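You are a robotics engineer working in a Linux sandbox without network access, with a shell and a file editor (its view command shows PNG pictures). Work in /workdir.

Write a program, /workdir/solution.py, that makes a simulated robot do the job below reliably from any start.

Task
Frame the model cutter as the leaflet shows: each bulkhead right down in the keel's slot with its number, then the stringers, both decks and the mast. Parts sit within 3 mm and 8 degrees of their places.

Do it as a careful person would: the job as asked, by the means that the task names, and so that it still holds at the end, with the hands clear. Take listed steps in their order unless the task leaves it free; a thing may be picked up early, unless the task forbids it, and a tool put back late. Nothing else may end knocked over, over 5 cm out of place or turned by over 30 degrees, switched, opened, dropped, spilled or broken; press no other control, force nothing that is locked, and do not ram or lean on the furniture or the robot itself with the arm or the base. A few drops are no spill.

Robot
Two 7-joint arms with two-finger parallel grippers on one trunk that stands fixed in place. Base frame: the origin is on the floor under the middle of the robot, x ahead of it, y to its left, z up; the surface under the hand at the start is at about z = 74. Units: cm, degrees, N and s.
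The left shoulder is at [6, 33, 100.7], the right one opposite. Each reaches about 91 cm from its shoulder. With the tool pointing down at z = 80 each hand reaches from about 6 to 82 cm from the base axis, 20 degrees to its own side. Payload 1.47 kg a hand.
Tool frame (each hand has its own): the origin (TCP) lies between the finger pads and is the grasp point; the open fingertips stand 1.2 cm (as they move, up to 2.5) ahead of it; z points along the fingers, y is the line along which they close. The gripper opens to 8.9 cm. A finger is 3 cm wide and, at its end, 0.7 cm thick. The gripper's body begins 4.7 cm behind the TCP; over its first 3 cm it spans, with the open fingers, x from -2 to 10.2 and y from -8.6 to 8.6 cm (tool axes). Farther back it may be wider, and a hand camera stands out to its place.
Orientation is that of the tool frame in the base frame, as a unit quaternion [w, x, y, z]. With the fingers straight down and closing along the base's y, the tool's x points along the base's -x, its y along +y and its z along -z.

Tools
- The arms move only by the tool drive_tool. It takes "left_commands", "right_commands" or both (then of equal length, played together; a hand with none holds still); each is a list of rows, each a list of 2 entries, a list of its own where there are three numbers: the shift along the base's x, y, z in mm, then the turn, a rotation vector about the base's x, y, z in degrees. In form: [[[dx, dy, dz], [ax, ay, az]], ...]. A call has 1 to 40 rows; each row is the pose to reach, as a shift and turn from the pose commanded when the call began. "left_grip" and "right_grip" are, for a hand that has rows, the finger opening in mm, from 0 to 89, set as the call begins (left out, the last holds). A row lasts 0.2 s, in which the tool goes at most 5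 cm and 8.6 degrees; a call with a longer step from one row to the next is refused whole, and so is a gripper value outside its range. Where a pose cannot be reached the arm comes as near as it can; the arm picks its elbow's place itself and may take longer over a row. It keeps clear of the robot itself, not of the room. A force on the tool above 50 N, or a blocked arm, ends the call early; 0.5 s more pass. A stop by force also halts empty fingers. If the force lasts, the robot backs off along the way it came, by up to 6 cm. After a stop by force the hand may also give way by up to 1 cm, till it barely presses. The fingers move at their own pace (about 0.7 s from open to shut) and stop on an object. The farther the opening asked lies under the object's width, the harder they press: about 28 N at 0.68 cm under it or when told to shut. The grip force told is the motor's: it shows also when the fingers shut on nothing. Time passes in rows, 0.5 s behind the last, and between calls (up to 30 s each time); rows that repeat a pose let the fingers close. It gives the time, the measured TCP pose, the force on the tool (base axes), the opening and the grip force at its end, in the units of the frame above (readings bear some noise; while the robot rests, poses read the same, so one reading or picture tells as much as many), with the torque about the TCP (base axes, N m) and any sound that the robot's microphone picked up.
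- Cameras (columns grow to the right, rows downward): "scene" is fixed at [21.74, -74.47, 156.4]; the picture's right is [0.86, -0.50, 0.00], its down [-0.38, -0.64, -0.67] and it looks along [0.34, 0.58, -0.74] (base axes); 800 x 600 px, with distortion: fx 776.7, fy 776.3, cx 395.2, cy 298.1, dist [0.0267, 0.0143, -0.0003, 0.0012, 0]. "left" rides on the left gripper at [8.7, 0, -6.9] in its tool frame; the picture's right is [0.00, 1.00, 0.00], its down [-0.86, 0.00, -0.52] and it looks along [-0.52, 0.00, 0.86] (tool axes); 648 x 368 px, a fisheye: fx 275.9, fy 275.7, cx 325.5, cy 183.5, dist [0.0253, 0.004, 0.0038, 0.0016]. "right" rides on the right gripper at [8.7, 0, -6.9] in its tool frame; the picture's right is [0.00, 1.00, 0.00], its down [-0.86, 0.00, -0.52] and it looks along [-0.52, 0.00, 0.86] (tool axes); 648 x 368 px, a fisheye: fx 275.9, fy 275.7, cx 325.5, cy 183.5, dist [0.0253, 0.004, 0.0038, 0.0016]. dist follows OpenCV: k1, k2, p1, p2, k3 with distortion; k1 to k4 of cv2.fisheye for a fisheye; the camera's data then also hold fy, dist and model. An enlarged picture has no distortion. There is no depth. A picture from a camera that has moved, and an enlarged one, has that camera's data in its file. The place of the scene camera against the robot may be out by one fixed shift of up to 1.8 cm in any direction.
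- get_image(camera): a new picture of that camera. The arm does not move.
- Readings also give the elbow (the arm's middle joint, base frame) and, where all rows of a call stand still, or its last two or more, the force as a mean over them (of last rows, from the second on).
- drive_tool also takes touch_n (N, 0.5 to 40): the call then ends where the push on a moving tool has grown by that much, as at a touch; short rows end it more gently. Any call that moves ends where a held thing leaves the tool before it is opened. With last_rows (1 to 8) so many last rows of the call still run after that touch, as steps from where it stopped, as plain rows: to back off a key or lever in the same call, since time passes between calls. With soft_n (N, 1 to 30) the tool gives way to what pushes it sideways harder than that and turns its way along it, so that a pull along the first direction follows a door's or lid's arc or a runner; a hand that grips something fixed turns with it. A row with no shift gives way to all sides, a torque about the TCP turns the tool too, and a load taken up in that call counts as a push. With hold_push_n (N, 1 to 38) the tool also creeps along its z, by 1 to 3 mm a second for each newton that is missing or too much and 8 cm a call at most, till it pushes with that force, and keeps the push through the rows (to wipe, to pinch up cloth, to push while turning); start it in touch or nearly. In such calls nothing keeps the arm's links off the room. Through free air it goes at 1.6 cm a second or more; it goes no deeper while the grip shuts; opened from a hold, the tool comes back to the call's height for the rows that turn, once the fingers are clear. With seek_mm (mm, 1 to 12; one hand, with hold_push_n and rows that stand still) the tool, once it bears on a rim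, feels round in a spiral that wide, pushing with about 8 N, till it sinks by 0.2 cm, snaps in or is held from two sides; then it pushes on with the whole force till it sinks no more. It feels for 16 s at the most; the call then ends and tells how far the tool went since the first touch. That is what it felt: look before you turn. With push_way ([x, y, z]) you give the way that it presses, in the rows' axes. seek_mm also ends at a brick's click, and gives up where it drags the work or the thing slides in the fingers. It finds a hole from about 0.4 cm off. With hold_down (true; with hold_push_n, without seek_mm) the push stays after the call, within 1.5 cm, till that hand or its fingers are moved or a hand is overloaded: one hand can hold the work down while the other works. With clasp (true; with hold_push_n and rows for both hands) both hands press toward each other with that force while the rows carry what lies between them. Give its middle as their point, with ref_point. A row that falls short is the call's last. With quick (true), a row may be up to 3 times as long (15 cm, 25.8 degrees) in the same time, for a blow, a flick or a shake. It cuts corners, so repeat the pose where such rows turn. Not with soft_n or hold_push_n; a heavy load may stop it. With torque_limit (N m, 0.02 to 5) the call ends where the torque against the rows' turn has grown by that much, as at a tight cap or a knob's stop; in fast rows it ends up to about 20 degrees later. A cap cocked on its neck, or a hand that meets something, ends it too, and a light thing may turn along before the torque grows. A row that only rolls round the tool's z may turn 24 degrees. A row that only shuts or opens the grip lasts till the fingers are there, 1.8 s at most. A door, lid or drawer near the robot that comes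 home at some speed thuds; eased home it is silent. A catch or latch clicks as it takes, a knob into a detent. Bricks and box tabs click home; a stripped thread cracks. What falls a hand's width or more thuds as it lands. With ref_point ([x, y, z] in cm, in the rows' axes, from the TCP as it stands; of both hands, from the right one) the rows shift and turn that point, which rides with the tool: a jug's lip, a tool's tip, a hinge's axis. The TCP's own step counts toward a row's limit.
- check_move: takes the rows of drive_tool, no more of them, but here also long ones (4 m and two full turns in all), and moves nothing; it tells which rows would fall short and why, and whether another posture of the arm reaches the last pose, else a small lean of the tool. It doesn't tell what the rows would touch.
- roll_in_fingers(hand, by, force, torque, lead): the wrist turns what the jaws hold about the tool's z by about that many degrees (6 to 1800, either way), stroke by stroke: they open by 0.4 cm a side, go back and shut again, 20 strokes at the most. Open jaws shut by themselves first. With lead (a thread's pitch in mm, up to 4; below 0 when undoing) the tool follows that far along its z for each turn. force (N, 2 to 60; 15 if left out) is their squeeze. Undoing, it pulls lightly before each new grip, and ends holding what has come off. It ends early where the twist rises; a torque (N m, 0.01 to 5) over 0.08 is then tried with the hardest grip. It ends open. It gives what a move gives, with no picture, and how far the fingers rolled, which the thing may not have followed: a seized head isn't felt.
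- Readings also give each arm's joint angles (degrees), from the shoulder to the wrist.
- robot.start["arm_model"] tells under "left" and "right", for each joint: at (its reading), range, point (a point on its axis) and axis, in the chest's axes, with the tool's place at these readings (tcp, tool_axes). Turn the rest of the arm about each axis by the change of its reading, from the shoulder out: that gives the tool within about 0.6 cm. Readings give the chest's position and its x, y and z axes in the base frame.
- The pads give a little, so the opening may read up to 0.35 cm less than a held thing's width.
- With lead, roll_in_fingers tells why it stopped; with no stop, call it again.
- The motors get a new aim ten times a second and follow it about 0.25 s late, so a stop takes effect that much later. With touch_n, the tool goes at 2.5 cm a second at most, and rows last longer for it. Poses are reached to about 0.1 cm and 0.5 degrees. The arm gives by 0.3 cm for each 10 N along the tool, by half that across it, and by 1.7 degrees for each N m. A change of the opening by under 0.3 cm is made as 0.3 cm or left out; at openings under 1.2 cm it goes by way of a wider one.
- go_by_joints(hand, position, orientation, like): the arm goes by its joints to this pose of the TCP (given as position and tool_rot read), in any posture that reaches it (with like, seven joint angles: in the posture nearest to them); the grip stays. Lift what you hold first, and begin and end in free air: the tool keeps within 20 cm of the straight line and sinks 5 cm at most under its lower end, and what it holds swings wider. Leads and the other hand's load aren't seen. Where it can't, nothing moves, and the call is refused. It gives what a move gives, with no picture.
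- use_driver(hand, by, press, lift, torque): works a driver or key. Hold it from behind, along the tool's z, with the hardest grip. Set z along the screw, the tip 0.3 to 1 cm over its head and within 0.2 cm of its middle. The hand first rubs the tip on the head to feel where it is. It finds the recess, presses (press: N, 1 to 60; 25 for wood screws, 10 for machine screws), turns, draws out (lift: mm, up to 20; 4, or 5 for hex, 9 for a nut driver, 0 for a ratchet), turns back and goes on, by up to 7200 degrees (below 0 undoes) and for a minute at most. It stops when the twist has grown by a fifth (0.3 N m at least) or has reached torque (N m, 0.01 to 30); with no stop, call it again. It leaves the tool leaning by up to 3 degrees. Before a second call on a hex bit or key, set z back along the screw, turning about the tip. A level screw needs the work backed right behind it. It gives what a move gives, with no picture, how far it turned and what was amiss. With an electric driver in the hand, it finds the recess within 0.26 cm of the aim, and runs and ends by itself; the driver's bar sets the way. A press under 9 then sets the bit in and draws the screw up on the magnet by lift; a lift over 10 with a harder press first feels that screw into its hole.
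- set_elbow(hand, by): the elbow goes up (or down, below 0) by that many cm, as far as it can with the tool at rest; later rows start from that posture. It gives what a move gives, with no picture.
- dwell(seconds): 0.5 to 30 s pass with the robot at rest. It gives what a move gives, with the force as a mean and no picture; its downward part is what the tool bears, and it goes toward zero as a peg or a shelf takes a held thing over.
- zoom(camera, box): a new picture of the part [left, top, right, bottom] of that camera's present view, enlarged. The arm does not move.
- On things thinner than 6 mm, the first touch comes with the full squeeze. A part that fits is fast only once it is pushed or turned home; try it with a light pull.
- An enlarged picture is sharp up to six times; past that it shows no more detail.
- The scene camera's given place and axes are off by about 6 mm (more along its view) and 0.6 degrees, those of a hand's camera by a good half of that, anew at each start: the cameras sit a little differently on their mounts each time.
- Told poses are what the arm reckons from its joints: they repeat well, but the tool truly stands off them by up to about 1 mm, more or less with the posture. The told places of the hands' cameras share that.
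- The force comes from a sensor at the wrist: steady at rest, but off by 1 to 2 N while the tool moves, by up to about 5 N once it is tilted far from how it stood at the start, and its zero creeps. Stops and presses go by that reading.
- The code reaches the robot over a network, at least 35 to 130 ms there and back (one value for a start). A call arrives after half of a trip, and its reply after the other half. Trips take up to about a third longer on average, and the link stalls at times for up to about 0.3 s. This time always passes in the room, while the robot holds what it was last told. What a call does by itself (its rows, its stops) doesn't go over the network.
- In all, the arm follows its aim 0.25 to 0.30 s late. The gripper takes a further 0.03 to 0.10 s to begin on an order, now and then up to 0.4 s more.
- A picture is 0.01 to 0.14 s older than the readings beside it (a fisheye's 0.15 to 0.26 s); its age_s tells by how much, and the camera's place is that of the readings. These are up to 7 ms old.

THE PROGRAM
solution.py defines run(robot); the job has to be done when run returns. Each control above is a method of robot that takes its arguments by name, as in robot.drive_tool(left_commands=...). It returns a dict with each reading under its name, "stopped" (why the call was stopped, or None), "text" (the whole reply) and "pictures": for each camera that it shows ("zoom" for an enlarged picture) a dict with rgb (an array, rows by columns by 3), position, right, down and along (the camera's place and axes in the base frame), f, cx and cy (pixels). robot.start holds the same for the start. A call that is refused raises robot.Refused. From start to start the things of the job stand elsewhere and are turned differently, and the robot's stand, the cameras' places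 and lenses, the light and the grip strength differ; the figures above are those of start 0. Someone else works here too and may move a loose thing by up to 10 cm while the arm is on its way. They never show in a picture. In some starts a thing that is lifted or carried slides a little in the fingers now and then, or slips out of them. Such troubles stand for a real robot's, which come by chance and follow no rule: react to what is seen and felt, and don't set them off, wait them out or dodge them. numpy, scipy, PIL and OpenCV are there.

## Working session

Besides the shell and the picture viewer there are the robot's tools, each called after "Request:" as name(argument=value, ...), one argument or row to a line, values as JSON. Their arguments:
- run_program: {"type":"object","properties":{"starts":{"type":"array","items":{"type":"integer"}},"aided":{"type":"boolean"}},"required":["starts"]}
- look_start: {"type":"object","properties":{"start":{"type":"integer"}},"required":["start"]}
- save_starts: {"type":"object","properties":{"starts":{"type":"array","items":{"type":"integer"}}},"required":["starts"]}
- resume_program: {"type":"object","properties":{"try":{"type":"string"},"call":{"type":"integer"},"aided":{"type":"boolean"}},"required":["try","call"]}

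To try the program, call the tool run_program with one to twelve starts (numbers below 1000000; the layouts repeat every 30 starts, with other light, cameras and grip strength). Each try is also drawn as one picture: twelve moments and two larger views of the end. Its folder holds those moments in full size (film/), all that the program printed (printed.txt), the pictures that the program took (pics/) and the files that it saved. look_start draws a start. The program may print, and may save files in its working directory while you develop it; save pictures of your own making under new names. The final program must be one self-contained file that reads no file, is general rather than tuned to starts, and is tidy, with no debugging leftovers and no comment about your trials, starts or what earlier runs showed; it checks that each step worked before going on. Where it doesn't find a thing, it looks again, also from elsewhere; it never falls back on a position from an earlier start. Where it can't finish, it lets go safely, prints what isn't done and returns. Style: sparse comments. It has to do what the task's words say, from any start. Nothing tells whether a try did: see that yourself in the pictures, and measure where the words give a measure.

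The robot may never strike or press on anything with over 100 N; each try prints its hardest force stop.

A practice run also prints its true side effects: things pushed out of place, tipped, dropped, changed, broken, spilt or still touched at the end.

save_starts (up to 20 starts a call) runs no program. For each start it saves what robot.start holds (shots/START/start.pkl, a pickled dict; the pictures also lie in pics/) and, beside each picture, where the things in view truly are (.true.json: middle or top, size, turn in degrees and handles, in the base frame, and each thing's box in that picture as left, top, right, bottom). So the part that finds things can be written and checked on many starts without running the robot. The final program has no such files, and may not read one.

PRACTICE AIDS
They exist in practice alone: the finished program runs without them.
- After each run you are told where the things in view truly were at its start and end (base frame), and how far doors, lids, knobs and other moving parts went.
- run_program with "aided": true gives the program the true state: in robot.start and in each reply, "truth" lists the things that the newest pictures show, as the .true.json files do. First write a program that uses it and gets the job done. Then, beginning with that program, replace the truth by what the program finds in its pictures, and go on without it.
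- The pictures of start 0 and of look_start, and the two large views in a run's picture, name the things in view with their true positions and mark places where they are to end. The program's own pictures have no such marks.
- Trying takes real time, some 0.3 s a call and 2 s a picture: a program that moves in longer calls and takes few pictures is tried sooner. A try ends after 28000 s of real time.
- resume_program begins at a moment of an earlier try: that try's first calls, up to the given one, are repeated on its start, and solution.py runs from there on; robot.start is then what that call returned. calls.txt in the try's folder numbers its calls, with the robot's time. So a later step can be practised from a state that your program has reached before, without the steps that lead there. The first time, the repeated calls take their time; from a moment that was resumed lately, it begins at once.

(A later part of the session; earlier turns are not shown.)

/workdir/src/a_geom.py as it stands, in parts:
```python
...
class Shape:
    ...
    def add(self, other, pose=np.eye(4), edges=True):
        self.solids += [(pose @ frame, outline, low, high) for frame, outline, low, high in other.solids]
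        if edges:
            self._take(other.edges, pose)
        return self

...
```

Request:
run_program(
  starts=[91,94,68,112,84,42,55,60,62,63,65,74],
)

```text
start 91: the program ran to its end; ended at 896 s after 450 calls; force stops 0; side effects: none; picture: runs/032_start91/film.png
truly, at the start (base frame, cm): cutter keel middle [62.5, -15.5, 78.6], turned -95.0 degrees; number one bulkhead middle [40.0, -15.7, 77.6], turned -90.0 degrees; number two bulkhead middle [49.6, -15.7, 78.1], turned -90.0 degrees; number three bulkhead middle [44.8, -3.9, 78.0], turned -90.0 degrees; number four bulkhead middle [44.8, -27.5, 78.0], turned -90.0 degrees; number five bulkhead middle [49.6, -27.5, 78.0], turned -90.0 degrees; number six bulkhead middle [40.0, -3.9, 78.0], turned -90.0 degrees; number seven bulkhead middle [49.6, -3.9, 77.9], turned -90.0 degrees; number eight bulkhead middle [40.0, -27.5, 78.1], turned -90.0 degrees; number nine bulkhead middle [44.8, -15.7, 77.5], turned -90.0 degrees; stringer middle [70.4, 17.5, 74.7], turned 175.0 degrees; stringer middle [64.4, -46.2, 74.7], turned -16.0 degrees; pointed fore deck middle [38.6, 10.2, 74.9], turned 36.0 degrees; blunt aft deck middle [39.4, -42.8, 74.9], turned -6.0 degrees; wooden mast middle [49.6, -34.7, 82.3], turned 90.0 degrees; mast middle [49.4, 24.8, 80.5], turned -90.0 degrees
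truly, at the end (base frame, cm): cutter keel middle [62.5, -15.5, 78.6], turned -95.0 degrees; number one bulkhead middle [64.0, 0.4, 80.4], turned -5.0 degrees; number two bulkhead middle [63.7, -3.6, 80.4], turned -5.0 degrees; number three bulkhead middle [63.3, -7.6, 80.0], turned 175.0 degrees; number four bulkhead middle [62.9, -11.5, 80.0], turned -5.0 degrees; number five bulkhead middle [62.6, -15.5, 80.0], turned -5.0 degrees; number six bulkhead middle [62.2, -19.5, 80.0], turned 175.0 degrees; number seven bulkhead middle [61.8, -23.5, 80.0], turned 175.0 degrees; number eight bulkhead middle [61.5, -27.5, 80.5], turned 175.0 degrees; number nine bulkhead middle [61.1, -31.4, 80.4], turned 175.0 degrees; stringer middle [59.8, -15.3, 83.2], turned 85.0 degrees; stringer middle [65.3, -15.8, 83.2], turned -95.0 degrees; pointed fore deck middle [64.0, -0.7, 84.1], turned -95.0 degrees; blunt aft deck middle [61.2, -30.1, 84.1], turned -96.0 degrees; wooden mast middle [62.7, -13.5, 88.5], turned 175.0 degrees; funnel middle [41.3, 47.7, 76.7], turned 90.0 degrees
the cutter is framed
98 pics 84 s cpu

start 94: the program ran to its end; ended at 976 s after 474 calls; force stops 0; side effects: none; picture: runs/032_start94/film.png
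truly, at the start (base frame, cm): cutter keel middle [57.0, -16.6, 78.6], turned -87.0 degrees; number one bulkhead middle [30.3, -15.2, 77.6], turned -87.0 degrees; number two bulkhead middle [39.9, -14.6, 78.1], turned -87.0 degrees; number three bulkhead middle [34.4, -3.1, 78.0], turned -87.0 degrees; number four bulkhead middle [35.8, -26.7, 78.0], turned -87.0 degrees; number five bulkhead middle [40.5, -26.4, 78.0], turned -87.0 degrees; number six bulkhead middle [29.6, -3.4, 78.0], turned -87.0 degrees; number seven bulkhead middle [39.2, -2.8, 77.9], turned -87.0 degrees; number eight bulkhead middle [31.0, -26.9, 78.1], turned -87.0 degrees; number nine bulkhead middle [35.1, -14.9, 77.5], turned -87.0 degrees; stringer middle [68.0, 9.5, 74.7], turned 12.0 degrees; stringer middle [62.5, -43.0, 74.7], turned -179.0 degrees; pointed fore deck middle [43.9, 13.6, 74.9], turned 89.0 degrees; blunt aft deck middle [36.2, -45.4, 74.9], turned 126.0 degrees; wooden mast middle [41.0, -33.6, 82.3], turned 93.0 degrees; mast middle [44.4, 24.8, 80.5], turned -90.0 degrees
truly, at the end (base frame, cm): cutter keel middle [57.0, -16.6, 78.6], turned -87.0 degrees; number one bulkhead middle [56.3, -0.6, 80.4], turned -178.0 degrees; number two bulkhead middle [56.5, -4.6, 80.4], turned -177.0 degrees; number three bulkhead middle [56.7, -8.6, 80.0], turned -178.0 degrees; number four bulkhead middle [56.9, -12.6, 80.0], turned 2.0 degrees; number five bulkhead middle [57.1, -16.6, 80.0], turned 3.0 degrees; number six bulkhead middle [57.2, -20.6, 80.0], turned 3.0 degrees; number seven bulkhead middle [57.4, -24.6, 80.0], turned 3.0 degrees; number eight bulkhead middle [57.6, -28.6, 80.5], turned -177.0 degrees; number nine bulkhead middle [57.8, -32.6, 80.4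], turned 3.0 degrees; stringer middle [59.9, -16.5, 83.2], turned -87.0 degrees; stringer middle [54.3, -16.7, 83.2], turned -87.0 degrees; pointed fore deck middle [56.4, -1.8, 84.1], turned -87.0 degrees; blunt aft deck middle [57.7, -31.3, 84.1], turned -88.0 degrees; wooden mast middle [56.9, -14.6, 88.5], turned -132.0 degrees; funnel middle [36.3, 47.7, 76.7], turned 90.0 degrees
the second stringer was not as it had been
the cutter is framed
100 pics 99 s cpu

start 68: the program ran to its end; ended at 842 s after 424 calls; force stops 0; side effects: none; picture: runs/032_start68/film.png
truly, at the start (base frame, cm): cutter keel middle [50.7, -16.5, 78.6], turned -86.0 degrees; number one bulkhead middle [26.9, -13.2, 77.6], turned -85.0 degrees; number two bulkhead middle [36.4, -12.3, 78.1], turned -85.0 degrees; number three bulkhead middle [30.6, -1.0, 78.0], turned -85.0 degrees; number four bulkhead middle [32.7, -24.5, 78.0], turned -85.0 degrees; number five bulkhead middle [37.5, -24.1, 78.0], turned -85.0 degrees; number six bulkhead middle [25.8, -1.4, 78.0], turned -85.0 degrees; number seven bulkhead middle [35.4, -0.6, 77.9], turned -85.0 degrees; number eight bulkhead middle [27.9, -24.9, 78.1], turned -85.0 degrees; number nine bulkhead middle [31.6, -12.7, 77.5], turned -85.0 degrees; stringer middle [52.4, 15.5, 74.7], turned 167.0 degrees; stringer middle [33.4, -47.7, 74.7], turned 178.0 degrees; pointed fore deck middle [34.8, 13.4, 74.9], turned -29.0 degrees; blunt aft deck middle [35.2, -40.8, 74.9], turned -89.0 degrees; wooden mast middle [38.1, -31.2, 82.3], turned 95.0 degrees; mast middle [44.2, 24.8, 80.5], turned -90.0 degrees
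truly, at the end (base frame, cm): cutter keel middle [50.7, -16.5, 78.6], turned -86.0 degrees; number one bulkhead middle [49.7, -0.6, 80.4], turned -177.0 degrees; number two bulkhead middle [50.0, -4.6, 80.4], turned -177.0 degrees; number three bulkhead middle [50.2, -8.6, 80.0], turned -177.0 degrees; number four bulkhead middle [50.4, -12.5, 80.0], turned 3.0 degrees; number five bulkhead middle [50.7, -16.5, 80.0], turned 3.0 degrees; number six bulkhead middle [50.9, -20.5, 80.0], turned 3.0 degrees; number seven bulkhead middle [51.2, -24.5, 80.0], turned 3.0 degrees; number eight bulkhead middle [51.4, -28.5, 80.5], turned -177.0 degrees; number nine bulkhead middle [51.7, -32.5, 80.4], turned 3.0 degrees; stringer middle [53.5, -16.3, 83.2], turned 93.0 degrees; stringer middle [47.9, -16.6, 83.2], turned -87.0 degrees; pointed fore deck middle [49.8, -1.7, 84.1], turned -87.0 degrees; blunt aft deck middle [51.6, -31.2, 84.1], turned -87.0 degrees; wooden mast middle [50.5, -14.5, 88.5], turned -174.0 degrees; funnel middle [31.3, 47.7, 76.7], turned 90.0 degrees
the cutter is framed
93 pics 75 s cpu

start 112: the program ran to its end; ended at 1408 s after 648 calls; force stops 0; side effects: none; picture: runs/032_start112/film.png
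truly, at the start (base frame, cm): cutter keel middle [66.3, -21.4, 78.6], turned -86.0 degrees; number one bulkhead middle [42.9, -16.4, 77.6], turned -94.0 degrees; number two bulkhead middle [52.5, -17.1, 78.1], turned -94.0 degrees; number three bulkhead middle [48.5, -5.0, 78.0], turned -94.0 degrees; number four bulkhead middle [46.8, -28.5, 78.0], turned -94.0 degrees; number five bulkhead middle [51.6, -28.9, 78.0], turned -94.0 degrees; number six bulkhead middle [43.7, -4.6, 78.0], turned -94.0 degrees; number seven bulkhead middle [53.3, -5.3, 77.9], turned -94.0 degrees; number eight bulkhead middle [42.0, -28.2, 78.1], turned -94.0 degrees; number nine bulkhead middle [47.7, -16.7, 77.5], turned -94.0 degrees; stringer middle [71.1, 12.8, 74.7], turned 136.0 degrees; stringer middle [68.9, -48.4, 74.7], turned 173.0 degrees; pointed fore deck middle [52.2, 8.7, 74.9], turned -42.0 degrees; blunt aft deck middle [39.6, -44.7, 74.9], turned -161.0 degrees; wooden mast middle [51.1, -36.0, 82.3], turned 86.0 degrees; mast middle [54.4, 19.8, 80.5], turned -90.0 degrees
truly, at the end (base frame, cm): cutter keel middle [66.3, -21.4, 78.6], turned -86.0 degrees; number one bulkhead middle [65.1, -5.5, 80.4], turned -176.0 degrees; number two bulkhead middle [65.4, -9.5, 80.4], turned -176.0 degrees; number three bulkhead middle [65.7, -13.4, 80.0], turned -176.0 degrees; number four bulkhead middle [66.0, -17.4, 80.0], turned -176.0 degrees; number five bulkhead middle [66.3, -21.4, 80.0], turned -176.0 degrees; number six bulkhead middle [66.6, -25.4, 80.0], turned 4.0 degrees; number seven bulkhead middle [66.9, -29.4, 80.0], turned 4.0 degrees; number eight bulkhead middle [67.2, -33.4, 80.5], turned -176.0 degrees; number nine bulkhead middle [67.5, -37.4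, 80.4], turned 4.0 degrees; stringer middle [69.1, -21.2, 83.2], turned -86.0 degrees; stringer middle [63.5, -21.7, 83.2], turned -86.0 degrees; pointed fore deck middle [65.2, -6.6, 84.1], turned -86.0 degrees; blunt aft deck middle [67.4, -36.1, 84.1], turned -86.0 degrees; wooden mast middle [66.1, -19.5, 88.5], turned -60.0 degrees; funnel middle [46.3, 42.7, 76.7], turned 90.0 degrees
the right arm did not get to its goal
the bulkhead 2 has to wait for the other bulkheads
the mast was not as it had been
the cutter is framed
147 pics 229 s cpu

start 84: the program ran to its end; ended at 1041 s after 513 calls; force stops 0; side effects: none; picture: runs/032_start84/film.png
truly, at the start (base frame, cm): cutter keel middle [66.6, -12.2, 78.6], turned -90.0 degrees; number one bulkhead middle [44.7, -9.8, 77.6], turned -97.0 degrees; number two bulkhead middle [54.2, -11.0, 78.1], turned -97.0 degrees; number three bulkhead middle [50.9, 1.3, 78.0], turned -97.0 degrees; number four bulkhead middle [48.0, -22.1, 78.0], turned -97.0 degrees; number five bulkhead middle [52.7, -22.7, 78.0], turned -97.0 degrees; number six bulkhead middle [46.1, 1.9, 78.0], turned -97.0 degrees; number seven bulkhead middle [55.7, 0.7, 77.9], turned -97.0 degrees; number eight bulkhead middle [43.2, -21.5, 78.1], turned -97.0 degrees; number nine bulkhead middle [49.4, -10.4, 77.5], turned -97.0 degrees; stringer middle [74.6, 19.6, 74.7], turned -48.0 degrees; stringer middle [74.9, -39.2, 74.7], turned 16.0 degrees; pointed fore deck middle [46.8, 20.3, 74.9], turned 26.0 degrees; blunt aft deck middle [45.9, -38.7, 74.9], turned 28.0 degrees; wooden mast middle [51.8, -29.8, 82.3], turned 83.0 degrees; bulkhead rack middle [49.3, -11.8, 75.7], turned -97.0 degrees
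truly, at the end (base frame, cm): cutter keel middle [66.6, -12.2, 78.6], turned -90.0 degrees; number one bulkhead middle [66.5, 3.8, 80.4], turned -179.0 degrees; number two bulkhead middle [66.5, -0.2, 80.4], turned -180.0 degrees; number three bulkhead middle [66.6, -4.2, 80.0], turned -179.0 degrees; number four bulkhead middle [66.6, -8.2, 80.0], turned 1.0 degrees; number five bulkhead middle [66.6, -12.2, 80.0], turned 1.0 degrees; number six bulkhead middle [66.7, -16.2, 80.0], turned -180.0 degrees; number seven bulkhead middle [66.7, -20.2, 80.0], turned 0.0 degrees; number eight bulkhead middle [66.7, -24.2, 80.5], turned -180.0 degrees; number nine bulkhead middle [66.7, -28.2, 80.4], turned 0.0 degrees; stringer middle [63.8, -12.3, 83.2], turned -90.0 degrees; stringer middle [69.5, -12.2, 83.2], turned -90.0 degrees; pointed fore deck middle [66.6, 2.7, 84.1], turned -90.0 degrees; blunt aft deck middle [66.8, -26.9, 84.1], turned -90.0 degrees; wooden mast middle [66.6, -10.2, 88.5], turned 159.0 degrees; safety goggles middle [20.0, -65.0, 98.7], turned -180.0 degrees
the second stringer was not as it had been
the cutter is framed
119 pics 109 s cpu

start 42: the program ran to its end; ended at 1014 s after 494 calls; force stops 0; side effects: none; picture: runs/032_start42/film.png
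truly, at the start (base frame, cm): cutter keel middle [58.7, -18.6, 78.6], turned -91.0 degrees; number one bulkhead middle [31.8, -19.3, 77.6], turned -91.0 degrees; number two bulkhead middle [41.4, -19.5, 78.1], turned -91.0 degrees; number three bulkhead middle [36.8, -7.6, 78.0], turned -91.0 degrees; number four bulkhead middle [36.4, -31.2, 78.0], turned -91.0 degrees; number five bulkhead middle [41.2, -31.3, 78.0], turned -91.0 degrees; number six bulkhead middle [32.0, -7.5, 78.0], turned -91.0 degrees; number seven bulkhead middle [41.6, -7.7, 77.9], turned -91.0 degrees; number eight bulkhead middle [31.6, -31.1, 78.1], turned -91.0 degrees; number nine bulkhead middle [36.6, -19.4, 77.5], turned -91.0 degrees; stringer middle [65.5, 13.2, 74.7], turned 7.0 degrees; stringer middle [49.5, -46.8, 74.7], turned -152.0 degrees; pointed fore deck middle [36.0, 10.6, 74.9], turned 67.0 degrees; blunt aft deck middle [31.7, -48.1, 74.9], turned 107.0 degrees; wooden mast middle [41.0, -38.5, 82.3], turned 89.0 degrees; mast middle [44.4, 19.8, 80.5], turned -90.0 degrees
truly, at the end (base frame, cm): cutter keel middle [58.7, -18.6, 78.6], turned -91.0 degrees; number one bulkhead middle [59.0, -2.6, 80.4], turned -1.0 degrees; number two bulkhead middle [58.9, -6.6, 80.4], turned -1.0 degrees; number three bulkhead middle [58.8, -10.6, 80.0], turned 179.0 degrees; number four bulkhead middle [58.8, -14.6, 80.0], turned -1.0 degrees; number five bulkhead middle [58.7, -18.6, 80.0], turned -1.0 degrees; number six bulkhead middle [58.6, -22.6, 80.0], turned -1.0 degrees; number seven bulkhead middle [58.6, -26.6, 80.0], turned -1.0 degrees; number eight bulkhead middle [58.5, -30.6, 80.5], turned 179.0 degrees; number nine bulkhead middle [58.4, -34.6, 80.5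], turned 179.0 degrees; stringer middle [61.5, -18.6, 83.2], turned 89.0 degrees; stringer middle [55.9, -18.5, 83.2], turned 89.0 degrees; pointed fore deck middle [58.9, -3.7, 84.1], turned -91.0 degrees; blunt aft deck middle [58.5, -33.3, 84.1], turned -91.0 degrees; wooden mast middle [58.7, -16.6, 88.5], turned 179.0 degrees; funnel middle [36.3, 42.7, 76.7], turned 90.0 degrees
the aft deck was not as it had been
the cutter is framed
114 pics 119 s cpu

start 55: the program ran to its end; ended at 998 s after 464 calls; force stops 0; side effects: none; picture: runs/032_start55/film.png
truly, at the start (base frame, cm): cutter keel middle [59.2, -10.8, 78.6], turned -94.0 degrees; number one bulkhead middle [35.0, -10.7, 77.6], turned -90.0 degrees; number two bulkhead middle [44.6, -10.7, 78.1], turned -90.0 degrees; number three bulkhead middle [39.8, 1.1, 78.0], turned -90.0 degrees; number four bulkhead middle [39.8, -22.5, 78.0], turned -90.0 degrees; number five bulkhead middle [44.6, -22.5, 78.0], turned -90.0 degrees; number six bulkhead middle [35.0, 1.1, 78.0], turned -90.0 degrees; number seven bulkhead middle [44.6, 1.1, 77.9], turned -90.0 degrees; number eight bulkhead middle [35.0, -22.5, 78.1], turned -90.0 degrees; number nine bulkhead middle [39.8, -10.7, 77.5], turned -90.0 degrees; stringer middle [59.0, 21.7, 74.7], turned -128.0 degrees; stringer middle [48.9, -41.6, 74.7], turned -144.0 degrees; pointed fore deck middle [41.8, 13.5, 74.9], turned 6.0 degrees; blunt aft deck middle [33.4, -38.3, 74.9], turned 105.0 degrees; wooden mast middle [44.6, -29.7, 82.3], turned 90.0 degrees; bulkhead rack middle [39.8, -12.2, 75.7], turned -90.0 degrees
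truly, at the end (base frame, cm): cutter keel middle [59.2, -10.8, 78.6], turned -94.0 degrees; number one bulkhead middle [60.3, 5.2, 80.4], turned 176.0 degrees; number two bulkhead middle [60.0, 1.2, 80.4], turned 176.0 degrees; number three bulkhead middle [59.8, -2.8, 80.0], turned 176.0 degrees; number four bulkhead middle [59.5, -6.8, 80.0], turned -4.0 degrees; number five bulkhead middle [59.3, -10.8, 80.0], turned -4.0 degrees; number six bulkhead middle [59.0, -14.8, 80.0], turned 176.0 degrees; number seven bulkhead middle [58.7, -18.7, 80.0], turned 176.0 degrees; number eight bulkhead middle [58.5, -22.7, 80.5], turned -4.0 degrees; number nine bulkhead middle [58.2, -26.7, 80.4], turned -4.0 degrees; stringer middle [62.1, -10.9, 83.2], turned 86.0 degrees; stringer middle [56.5, -10.5, 83.2], turned 86.0 degrees; pointed fore deck middle [60.3, 4.2, 84.1], turned -94.0 degrees; blunt aft deck middle [58.3, -25.4, 84.1], turned -94.0 degrees; wooden mast middle [59.4, -8.8, 88.5], turned 176.0 degrees; funnel middle [36.3, 52.7, 76.7], turned 90.0 degrees
the cutter is framed
97 pics 88 s cpu

start 60: the program ran to its end; ended at 868 s after 433 calls; force stops 0; side effects: none; picture: runs/032_start60/film.png
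truly, at the start (base frame, cm): cutter keel middle [56.5, -9.3, 78.6], turned -95.0 degrees; number one bulkhead middle [32.6, -10.3, 77.6], turned -97.0 degrees; number two bulkhead middle [42.1, -11.4, 78.1], turned -97.0 degrees; number three bulkhead middle [38.7, 0.9, 78.0], turned -97.0 degrees; number four bulkhead middle [36.0, -22.5, 78.0], turned -97.0 degrees; number five bulkhead middle [40.8, -23.1, 78.0], turned -97.0 degrees; number six bulkhead middle [34.0, 1.5, 78.0], turned -97.0 degrees; number seven bulkhead middle [43.5, 0.3, 77.9], turned -97.0 degrees; number eight bulkhead middle [31.2, -22.0, 78.1], turned -97.0 degrees; number nine bulkhead middle [37.4, -10.8, 77.5], turned -97.0 degrees; stringer middle [49.3, 19.6, 74.7], turned -17.0 degrees; stringer middle [73.3, -37.1, 74.7], turned -24.0 degrees; pointed fore deck middle [33.3, 14.0, 74.9], turned -19.0 degrees; blunt aft deck middle [42.2, -39.5, 74.9], turned -123.0 degrees; wooden mast middle [39.9, -30.2, 82.3], turned 83.0 degrees; mast middle [44.4, 29.8, 80.5], turned -90.0 degrees
truly, at the end (base frame, cm): cutter keel middle [56.5, -9.3, 78.6], turned -95.0 degrees; number one bulkhead middle [58.0, 6.7, 80.4], turned -5.0 degrees; number two bulkhead middle [57.6, 2.7, 80.4], turned -5.0 degrees; number three bulkhead middle [57.2, -1.3, 80.0], turned 174.0 degrees; number four bulkhead middle [56.9, -5.3, 80.0], turned -6.0 degrees; number five bulkhead middle [56.5, -9.3, 80.0], turned -6.0 degrees; number six bulkhead middle [56.1, -13.3, 80.0], turned 175.0 degrees; number seven bulkhead middle [55.8, -17.2, 80.0], turned 175.0 degrees; number eight bulkhead middle [55.4, -21.2, 80.5], turned -5.0 degrees; number nine bulkhead middle [55.0, -25.2, 80.4], turned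 -5.0 degrees; stringer middle [59.3, -9.5, 83.2], turned -95.0 degrees; stringer middle [53.7, -9.0, 83.2], turned 85.0 degrees; pointed fore deck middle [57.9, 5.5, 84.1], turned -95.0 degrees; blunt aft deck middle [55.2, -23.9, 84.1], turned -95.0 degrees; wooden mast middle [56.7, -7.3, 88.5], turned 178.0 degrees; funnel middle [36.3, 52.7, 76.7], turned 90.0 degrees
the cutter is framed
93 pics 81 s cpu

start 62: the program ran to its end; ended at 876 s after 434 calls; force stops 0; side effects: none; picture: runs/032_start62/film.png
truly, at the start (base frame, cm): cutter keel middle [53.2, -13.7, 78.6], turned -91.0 degrees; number one bulkhead middle [27.5, -13.4, 77.6], turned -102.0 degrees; number two bulkhead middle [36.9, -15.3, 78.1], turned -102.0 degrees; number three bulkhead middle [34.6, -2.8, 78.0], turned -102.0 degrees; number four bulkhead middle [29.8, -25.9, 78.0], turned -102.0 degrees; number five bulkhead middle [34.5, -26.9, 78.0], turned -102.0 degrees; number six bulkhead middle [29.9, -1.8, 78.0], turned -102.0 degrees; number seven bulkhead middle [39.3, -3.8, 77.9], turned -102.0 degrees; number eight bulkhead middle [25.1, -24.9, 78.1], turned -102.0 degrees; number nine bulkhead middle [32.2, -14.4, 77.5], turned -102.0 degrees; stringer middle [58.4, 17.7, 74.7], turned -40.0 degrees; stringer middle [46.6, -42.7, 74.7], turned 19.0 degrees; pointed fore deck middle [30.6, 16.2, 74.9], turned -61.0 degrees; blunt aft deck middle [28.4, -44.2, 74.9], turned 122.0 degrees; wooden mast middle [33.0, -33.9, 82.3], turned 78.0 degrees; bulkhead rack middle [31.9, -15.8, 75.7], turned -102.0 degrees
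truly, at the end (base frame, cm): cutter keel middle [53.2, -13.7, 78.6], turned -91.0 degrees; number one bulkhead middle [53.6, 2.3, 80.4], turned -2.0 degrees; number two bulkhead middle [53.5, -1.8, 80.4], turned -1.0 degrees; number three bulkhead middle [53.4, -5.7, 80.0], turned 179.0 degrees; number four bulkhead middle [53.3, -9.7, 80.0], turned -1.0 degrees; number five bulkhead middle [53.2, -13.7, 80.0], turned -1.0 degrees; number six bulkhead middle [53.1, -17.7, 80.0], turned 180.0 degrees; number seven bulkhead middle [53.0, -21.7, 80.0], turned -180.0 degrees; number eight bulkhead middle [52.9, -25.7, 80.5], turned -1.0 degrees; number nine bulkhead middle [52.8, -29.7, 80.4], turned 178.0 degrees; stringer middle [50.4, -13.8, 83.2], turned 89.0 degrees; stringer middle [56.0, -13.8, 83.2], turned -91.0 degrees; pointed fore deck middle [53.5, 1.1, 84.1], turned -91.0 degrees; blunt aft deck middle [52.8, -28.4, 84.1], turned -91.0 degrees; wooden mast middle [53.2, -11.7, 88.5], turned -178.0 degrees; funnel middle [31.3, 47.7, 76.7], turned 90.0 degrees
the cutter is framed
91 pics 76 s cpu

start 63: the program ran to its end; ended at 1001 s after 482 calls; force stops 0; side effects: none; picture: runs/032_start63/film.png
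truly, at the start (base frame, cm): cutter keel middle [63.9, -22.2, 78.6], turned -90.0 degrees; number one bulkhead middle [38.2, -19.5, 77.6], turned -79.0 degrees; number two bulkhead middle [47.6, -17.6, 78.1], turned -79.0 degrees; number three bulkhead middle [40.5, -7.0, 78.0], turned -79.0 degrees; number four bulkhead middle [45.2, -30.1, 78.0], turned -79.0 degrees; number five bulkhead middle [49.9, -29.1, 78.0], turned -79.0 degrees; number six bulkhead middle [35.8, -7.9, 78.0], turned -79.0 degrees; number seven bulkhead middle [45.2, -6.0, 77.9], turned -79.0 degrees; number eight bulkhead middle [40.5, -31.0, 78.1], turned -79.0 degrees; number nine bulkhead middle [42.9, -18.5, 77.5], turned -79.0 degrees; stringer middle [73.2, 6.6, 74.7], turned 164.0 degrees; stringer middle [55.9, -49.4, 74.7], turned -161.0 degrees; pointed fore deck middle [49.4, 7.4, 74.9], turned 111.0 degrees; blunt aft deck middle [40.5, -46.1, 74.9], turned 176.0 degrees; wooden mast middle [51.3, -36.2, 82.3], turned 101.0 degrees; mast middle [49.4, 19.8, 80.5], turned -90.0 degrees
truly, at the end (base frame, cm): cutter keel middle [63.9, -22.2, 78.6], turned -90.0 degrees; number one bulkhead middle [63.9, -6.2, 80.4], turned 180.0 degrees; number two bulkhead middle [63.9, -10.2, 80.4], turned 180.0 degrees; number three bulkhead middle [63.9, -14.2, 80.0], turned 180.0 degrees; number four bulkhead middle [63.9, -18.2, 80.0], turned 0.0 degrees; number five bulkhead middle [63.9, -22.2, 80.0], turned 180.0 degrees; number six bulkhead middle [63.9, -26.2, 80.0], turned 0.0 degrees; number seven bulkhead middle [63.9, -30.2, 80.0], turned 0.0 degrees; number eight bulkhead middle [63.9, -34.2, 80.5], turned 180.0 degrees; number nine bulkhead middle [63.9, -38.2, 80.4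], turned 1.0 degrees; stringer middle [61.1, -22.2, 83.2], turned 90.0 degrees; stringer middle [66.7, -22.2, 83.2], turned 90.0 degrees; pointed fore deck middle [63.9, -7.3, 84.1], turned -90.0 degrees; blunt aft deck middle [63.9, -36.9, 84.1], turned -90.0 degrees; wooden mast middle [63.9, -20.2, 88.5], turned -178.0 degrees; funnel middle [41.3, 42.7, 76.7], turned 90.0 degrees
the right arm did not get to its goal
the cutter is framed
110 pics 99 s cpu

start 65: the program ran to its end; ended at 879 s after 427 calls; force stops 0; side effects: none; picture: runs/032_start65/film.png
truly, at the start (base frame, cm): cutter keel middle [56.0, -10.9, 78.6], turned -92.0 degrees; number one bulkhead middle [31.4, -4.1, 77.6], turned -99.0 degrees; number two bulkhead middle [40.9, -5.5, 78.1], turned -99.0 degrees; number three bulkhead middle [38.0, 6.9, 78.0], turned -99.0 degrees; number four bulkhead middle [34.3, -16.5, 78.0], turned -99.0 degrees; number five bulkhead middle [39.0, -17.2, 78.0], turned -99.0 degrees; number six bulkhead middle [33.2, 7.6, 78.0], turned -99.0 degrees; number seven bulkhead middle [42.7, 6.1, 77.9], turned -99.0 degrees; number eight bulkhead middle [29.6, -15.7, 78.1], turned -99.0 degrees; number nine bulkhead middle [36.1, -4.8, 77.5], turned -99.0 degrees; stringer middle [58.5, 17.3, 74.7], turned -17.0 degrees; stringer middle [64.4, -40.7, 74.7], turned 169.0 degrees; pointed fore deck middle [41.9, 20.7, 74.9], turned -144.0 degrees; blunt aft deck middle [37.3, -35.8, 74.9], turned -59.0 degrees; wooden mast middle [37.9, -24.3, 82.3], turned 81.0 degrees; mast middle [44.4, 29.8, 80.5], turned -90.0 degrees
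truly, at the end (base frame, cm): cutter keel middle [56.0, -10.9, 78.6], turned -92.0 degrees; number one bulkhead middle [56.5, 5.1, 80.4], turned 178.0 degrees; number two bulkhead middle [56.4, 1.1, 80.4], turned 178.0 degrees; number three bulkhead middle [56.3, -2.9, 80.0], turned 178.0 degrees; number four bulkhead middle [56.2, -6.9, 80.0], turned -2.0 degrees; number five bulkhead middle [56.1, -10.9, 80.0], turned -2.0 degrees; number six bulkhead middle [55.9, -14.9, 80.0], turned 178.0 degrees; number seven bulkhead middle [55.8, -18.9, 80.0], turned 178.0 degrees; number eight bulkhead middle [55.7, -22.8, 80.5], turned -2.0 degrees; number nine bulkhead middle [55.6, -26.9, 80.5], turned -2.0 degrees; stringer middle [58.8, -11.0, 83.2], turned -92.0 degrees; stringer middle [53.3, -10.7, 83.2], turned 88.0 degrees; pointed fore deck middle [56.5, 4.1, 84.1], turned -91.0 degrees; blunt aft deck middle [55.6, -25.5, 84.1], turned -92.0 degrees; wooden mast middle [56.1, -8.8, 88.5], turned 178.0 degrees; funnel middle [36.3, 52.7, 76.7], turned 90.0 degrees
the cutter is framed
91 pics 80 s cpu

start 74: the program ran to its end; ended at 1032 s after 478 calls; force stops 0; side effects: none; picture: runs/032_start74/film.png
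truly, at the start (base frame, cm): cutter keel middle [69.3, -9.2, 78.6], turned -87.0 degrees; number one bulkhead middle [46.4, -9.6, 77.6], turned -88.0 degrees; number two bulkhead middle [56.0, -9.2, 78.1], turned -88.0 degrees; number three bulkhead middle [50.7, 2.4, 78.0], turned -88.0 degrees; number four bulkhead middle [51.7, -21.2, 78.0], turned -88.0 degrees; number five bulkhead middle [56.5, -21.0, 78.0], turned -88.0 degrees; number six bulkhead middle [45.9, 2.2, 78.0], turned -88.0 degrees; number seven bulkhead middle [55.5, 2.6, 77.9], turned -88.0 degrees; number eight bulkhead middle [46.9, -21.4, 78.1], turned -88.0 degrees; number nine bulkhead middle [51.2, -9.4, 77.5], turned -88.0 degrees; stringer middle [65.1, 19.9, 74.7], turned 27.0 degrees; stringer middle [77.0, -35.2, 74.7], turned -178.0 degrees; pointed fore deck middle [43.7, 16.8, 74.9], turned 61.0 degrees; blunt aft deck middle [42.2, -40.0, 74.9], turned -105.0 degrees; wooden mast middle [56.8, -28.2, 82.3], turned 92.0 degrees; mast middle [54.4, 29.8, 80.5], turned -90.0 degrees
truly, at the end (base frame, cm): cutter keel middle [69.3, -9.2, 78.6], turned -87.0 degrees; number one bulkhead middle [68.5, 6.7, 80.4], turned -177.0 degrees; number two bulkhead middle [68.7, 2.7, 80.4], turned -177.0 degrees; number three bulkhead middle [68.9, -1.2, 80.0], turned -177.0 degrees; number four bulkhead middle [69.1, -5.3, 80.0], turned 3.0 degrees; number five bulkhead middle [69.3, -9.2, 80.0], turned 3.0 degrees; number six bulkhead middle [69.5, -13.3, 80.0], turned -177.0 degrees; number seven bulkhead middle [69.8, -17.2, 80.0], turned 3.0 degrees; number eight bulkhead middle [70.0, -21.2, 80.5], turned -177.0 degrees; number nine bulkhead middle [70.2, -25.2, 80.4], turned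 3.0 degrees; stringer middle [72.1, -9.0, 83.2], turned 93.0 degrees; stringer middle [66.5, -9.3, 83.2], turned -87.0 degrees; pointed fore deck middle [68.6, 5.6, 84.1], turned -87.0 degrees; blunt aft deck middle [70.1, -23.9, 84.1], turned -87.0 degrees; wooden mast middle [69.3, -7.2, 88.5], turned 97.0 degrees; safety goggles middle [20.0, -65.0, 98.7], turned -180.0 degrees
the first stringer was not as it had been
the cutter is framed
102 pics 108 s cpu
```

```bash
cd /workdir && ls runs/032_start91 | head -20; for d in runs/032*; do echo "== $d: measures $(grep -c ' measure' $d/notes.txt)"; grep -h "short\|TROUBLE\|detour\|PASS\|SET DOWN\|PUSH\|TIP\|UNBLOCK" $d/notes.txt | cut -c1-170; grep -h "stringer.*False$" $d/notes.txt | grep -v identify| cut -c1-120; done
```

```text
calls.txt
film
film.png
log.pkl
notes.txt
pics
printed.txt
solution.py
== runs/032_start112: measures 10
[26 192] short stopped (right hand): the held thing left the tool; the commanded pose is now the measured one [0.59 -0.47 -6.19 -0.02 -0.12 18] [21.4 33.2 0.1 71.7 -0.2 7
[26 192] TROUBLE the right arm did not get to its goal
[32 239] TROUBLE the bulkhead 2 has to wait for the other bulkheads
[72 662] PUSH bulkhead 2 T (77 12) 0 [56.5 -17.95 76.7 -127.58 107.93 -15.17] [56.15 -15.87 76.7 -127.58 107.93 -15.17]
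[76 767] PASS bulkhead 2 0.00 0.50 [-2.09 0 -0.61 -0 135 -0] [42.5 5.3 99.04 26.64 -49.61 -129.6]
[95 946] PASS second stringer 0.60 0.80 [2 0 -1.23 0 0 0] [43.94 3.3 96.99 -89.63 0 -8.18]
[126 1234] TROUBLE the mast was not as it had been
[89 888] held first stringer 0.88 [0 -0.01 0.06 -0.01 0.04 0.06] False
[92 905] held first stringer 0.69 [-0 -0.01 -0 -0 0.03 -0.06] False
[93 909] held first stringer 0.75 [-0 -0.02 0.14 -0.02 0.02 -0.04] False
== runs/032_start42: measures 6
[96 876] TROUBLE the aft deck was not as it had been
== runs/032_start55: measures 3
[62 659] PASS first stringer 0.60 0.80 [2 0 -1.23 0 0 0] [43.83 3.32 97.05 -91.1 23.47 0.87]
[62 659] measure first stringer 0.94 0.87 (0.68 57) (0.68 137) [7.39 -0 0.03 -0.59 -0.29 0.16] True False
== runs/032_start60: measures 1
== runs/032_start62: measures 1
== runs/032_start63: measures 6
[76 693] short stopped in row 4 (right hand): the held thing left the tool; the commanded pose is now the measured one [-28.56 -8.97 -0.56 -0.1 -0.15 70.91] [-16.7 14.9 -
[76 693] TROUBLE the right arm did not get to its goal
== runs/032_start65: measures 1
[66 670] held second stringer 0.85 [-0 0.04 0.68 -0.02 0.19 0.03] False
[69 690] held second stringer 0.91 [-0 0.04 0.57 -0.03 0.05 0.04] False
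[70 694] held second stringer 0.94 [-0 0.04 0.53 -0.02 0.04 -0.01] False
== runs/032_start68: measures 0
== runs/032_start74: measures 2
[68 697] TROUBLE the first stringer was not as it had been
[76 783] detour the robot refused a move: it found no way there; nothing moved
== runs/032_start84: measures 2
[81 706] TROUBLE the second stringer was not as it had been
[78 687] locate second stringer 0.71 [-0.02 0.17 -0 -0 0.01 0.17] False
== runs/032_start91: measures 2
== runs/032_start94: measures 2
[72 719] TROUBLE the second stringer was not as it had been
[60 610] held first stringer 0.92 [-0 -0.01 0.34 0.01 -0.1 0.01] False
[63 627] held first stringer 0.96 [0 -0.01 0.34 -0 -0.1 -0.04] False
[64 631] held first stringer 0.86 [0 -0 0 0 0.01 0.01] False
```

```bash
cd /workdir && cat > dev/final.sh <<'EOF'
cd /workdir && cat src/*.py | grep -v '# dev$' > ${1:-solution.py} && python3 dev/lint.py ${1:-solution.py}
EOF
cat > dev/lint.py <<'EOF'
import ast,sys,re,collections,builtins
src=open(sys.argv[1]).read(); t=ast.parse(src)
for i,l in enumerate(src.split('\n'),1):
    if len(l)>120: print('long',i,len(l),l.strip()[:70])
loads=collections.Counter()
for n in ast.walk(t):
    if isinstance(n,ast.Name) and isinstance(n.ctx,ast.Load): loads[n.id]+=1
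    if isinstance(n,ast.Attribute) and isinstance(n.ctx,ast.Load): loads[n.attr]+=1
defined=set(dir(builtins))
for n in ast.walk(t):
    if isinstance(n,(ast.FunctionDef,ast.ClassDef)):
        defined.add(n.name)
        if not loads[n.name] and not n.name.startswith('__') and n.name!='run': print('unused def',n.name)
    if isinstance(n,ast.Attribute) and isinstance(n.ctx,ast.Store) and not loads[n.attr]: print('unused attr',n.attr)
    if isinstance(n,ast.Name) and isinstance(n.ctx,ast.Store):
        defined.add(n.id)
        if not loads[n.id] and n.id!='_': print('unused name',n.id,n.lineno)
    if isinstance(n,ast.arg): defined.add(n.arg)
    if isinstance(n,ast.ExceptHandler) and n.name: defined.add(n.name)
    if isinstance(n,ast.alias):
        name=n.asname or n.name; defined.add(name)
        if not loads[name]: print('unused import',name)
for n in ast.walk(t):
    if isinstance(n,ast.Name) and n.id not in defined: print('undefined',n.id,n.lineno)
    if isinstance(n,ast.FunctionDef):
        st={m.id for m in ast.walk(n) if isinstance(m,ast.Name) and isinstance(m.ctx,ast.Store)}|{a.arg for a in n.args.args}
        ld={m.id for m in ast.walk(n) if isinstance(m,ast.Name) and isinstance(m.ctx,ast.Load)}
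        for x in st-ld-{'_','self'}: print('unused local',n.name,x)
print(len(src.split('\n')),'lines')
EOF
bash dev/final.sh dev/fin.py
```

```text
long 784 122 """Lines with these slopes that pass near the point and along a strip 
long 895 121 boxes = [((-4.5, -6, -30), (4.5, 6, -7.7)), ((-6.2, -2.2, -13), (11.7,
long 1045 121 """`seats` are its poses on the keel. On the way in it can catch up to
long 1215 124 spans = (np.ptp(boxes, axis=1) @ np.abs(ours @ axes.T))[:, None] + np.
long 1384 121 if tries < 3 and self.aloft(apply(pose, corners)) and self.room(arm, p
long 1568 122 return (len(borne) > 0 and points[:, 2].min() > TABLE - 0.35 and other
long 1603 127 weigh(match(views, part.shape, pose @ about(part.middle, twist(tilted)
long 1633 122 for spot in nearest_first(list(itertools.product(np.arange(30, 80, 15)
long 1734 124 if self.handover(arm, grip, hops) if hops else self.can_take(arm, grip
long 1763 127 ways = [(cost + self.part.attempts // 2 * np.sin(k * self.part.attempt
long 1776 121 TILTS = {step: np.array([np.eye(3)] + [turn((x, y, 0), step)[:3, :3] f
long 1784 123 enter, leave = np.maximum(enter, offset / ray - half / abs(ray)), np.m
long 1793 126 solids = [apply(frame, np.r_[np.c_[outline, np.full(len(outline), low)
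long 1899 127 bearings = [heading(stand.pose[:3, 0]) + turned for stand in (self.ben
long 1906 123 gains = [(self.openness(poses[-1]) - self.openness(self.pose) + 0.02 *
long 1911 123 """For a bulkhead that leans steeply: an arm, a pose with its shut fin
long 1965 123 share, frame = settle([view], Shape().add(part.shape, offset), frame, 
long 2013 124 slides = [np.r_[slide * down + x * X, 0, 0, 0] for slide in np.arange(
long 2037 128 (first, ours), (second, theirs) = self.refit(arm, [own], self.keel, 0.
unused def force
unused name gain 1907
unused local best gain
unused local insert stopped
unused local push stopped
2292 lines
```

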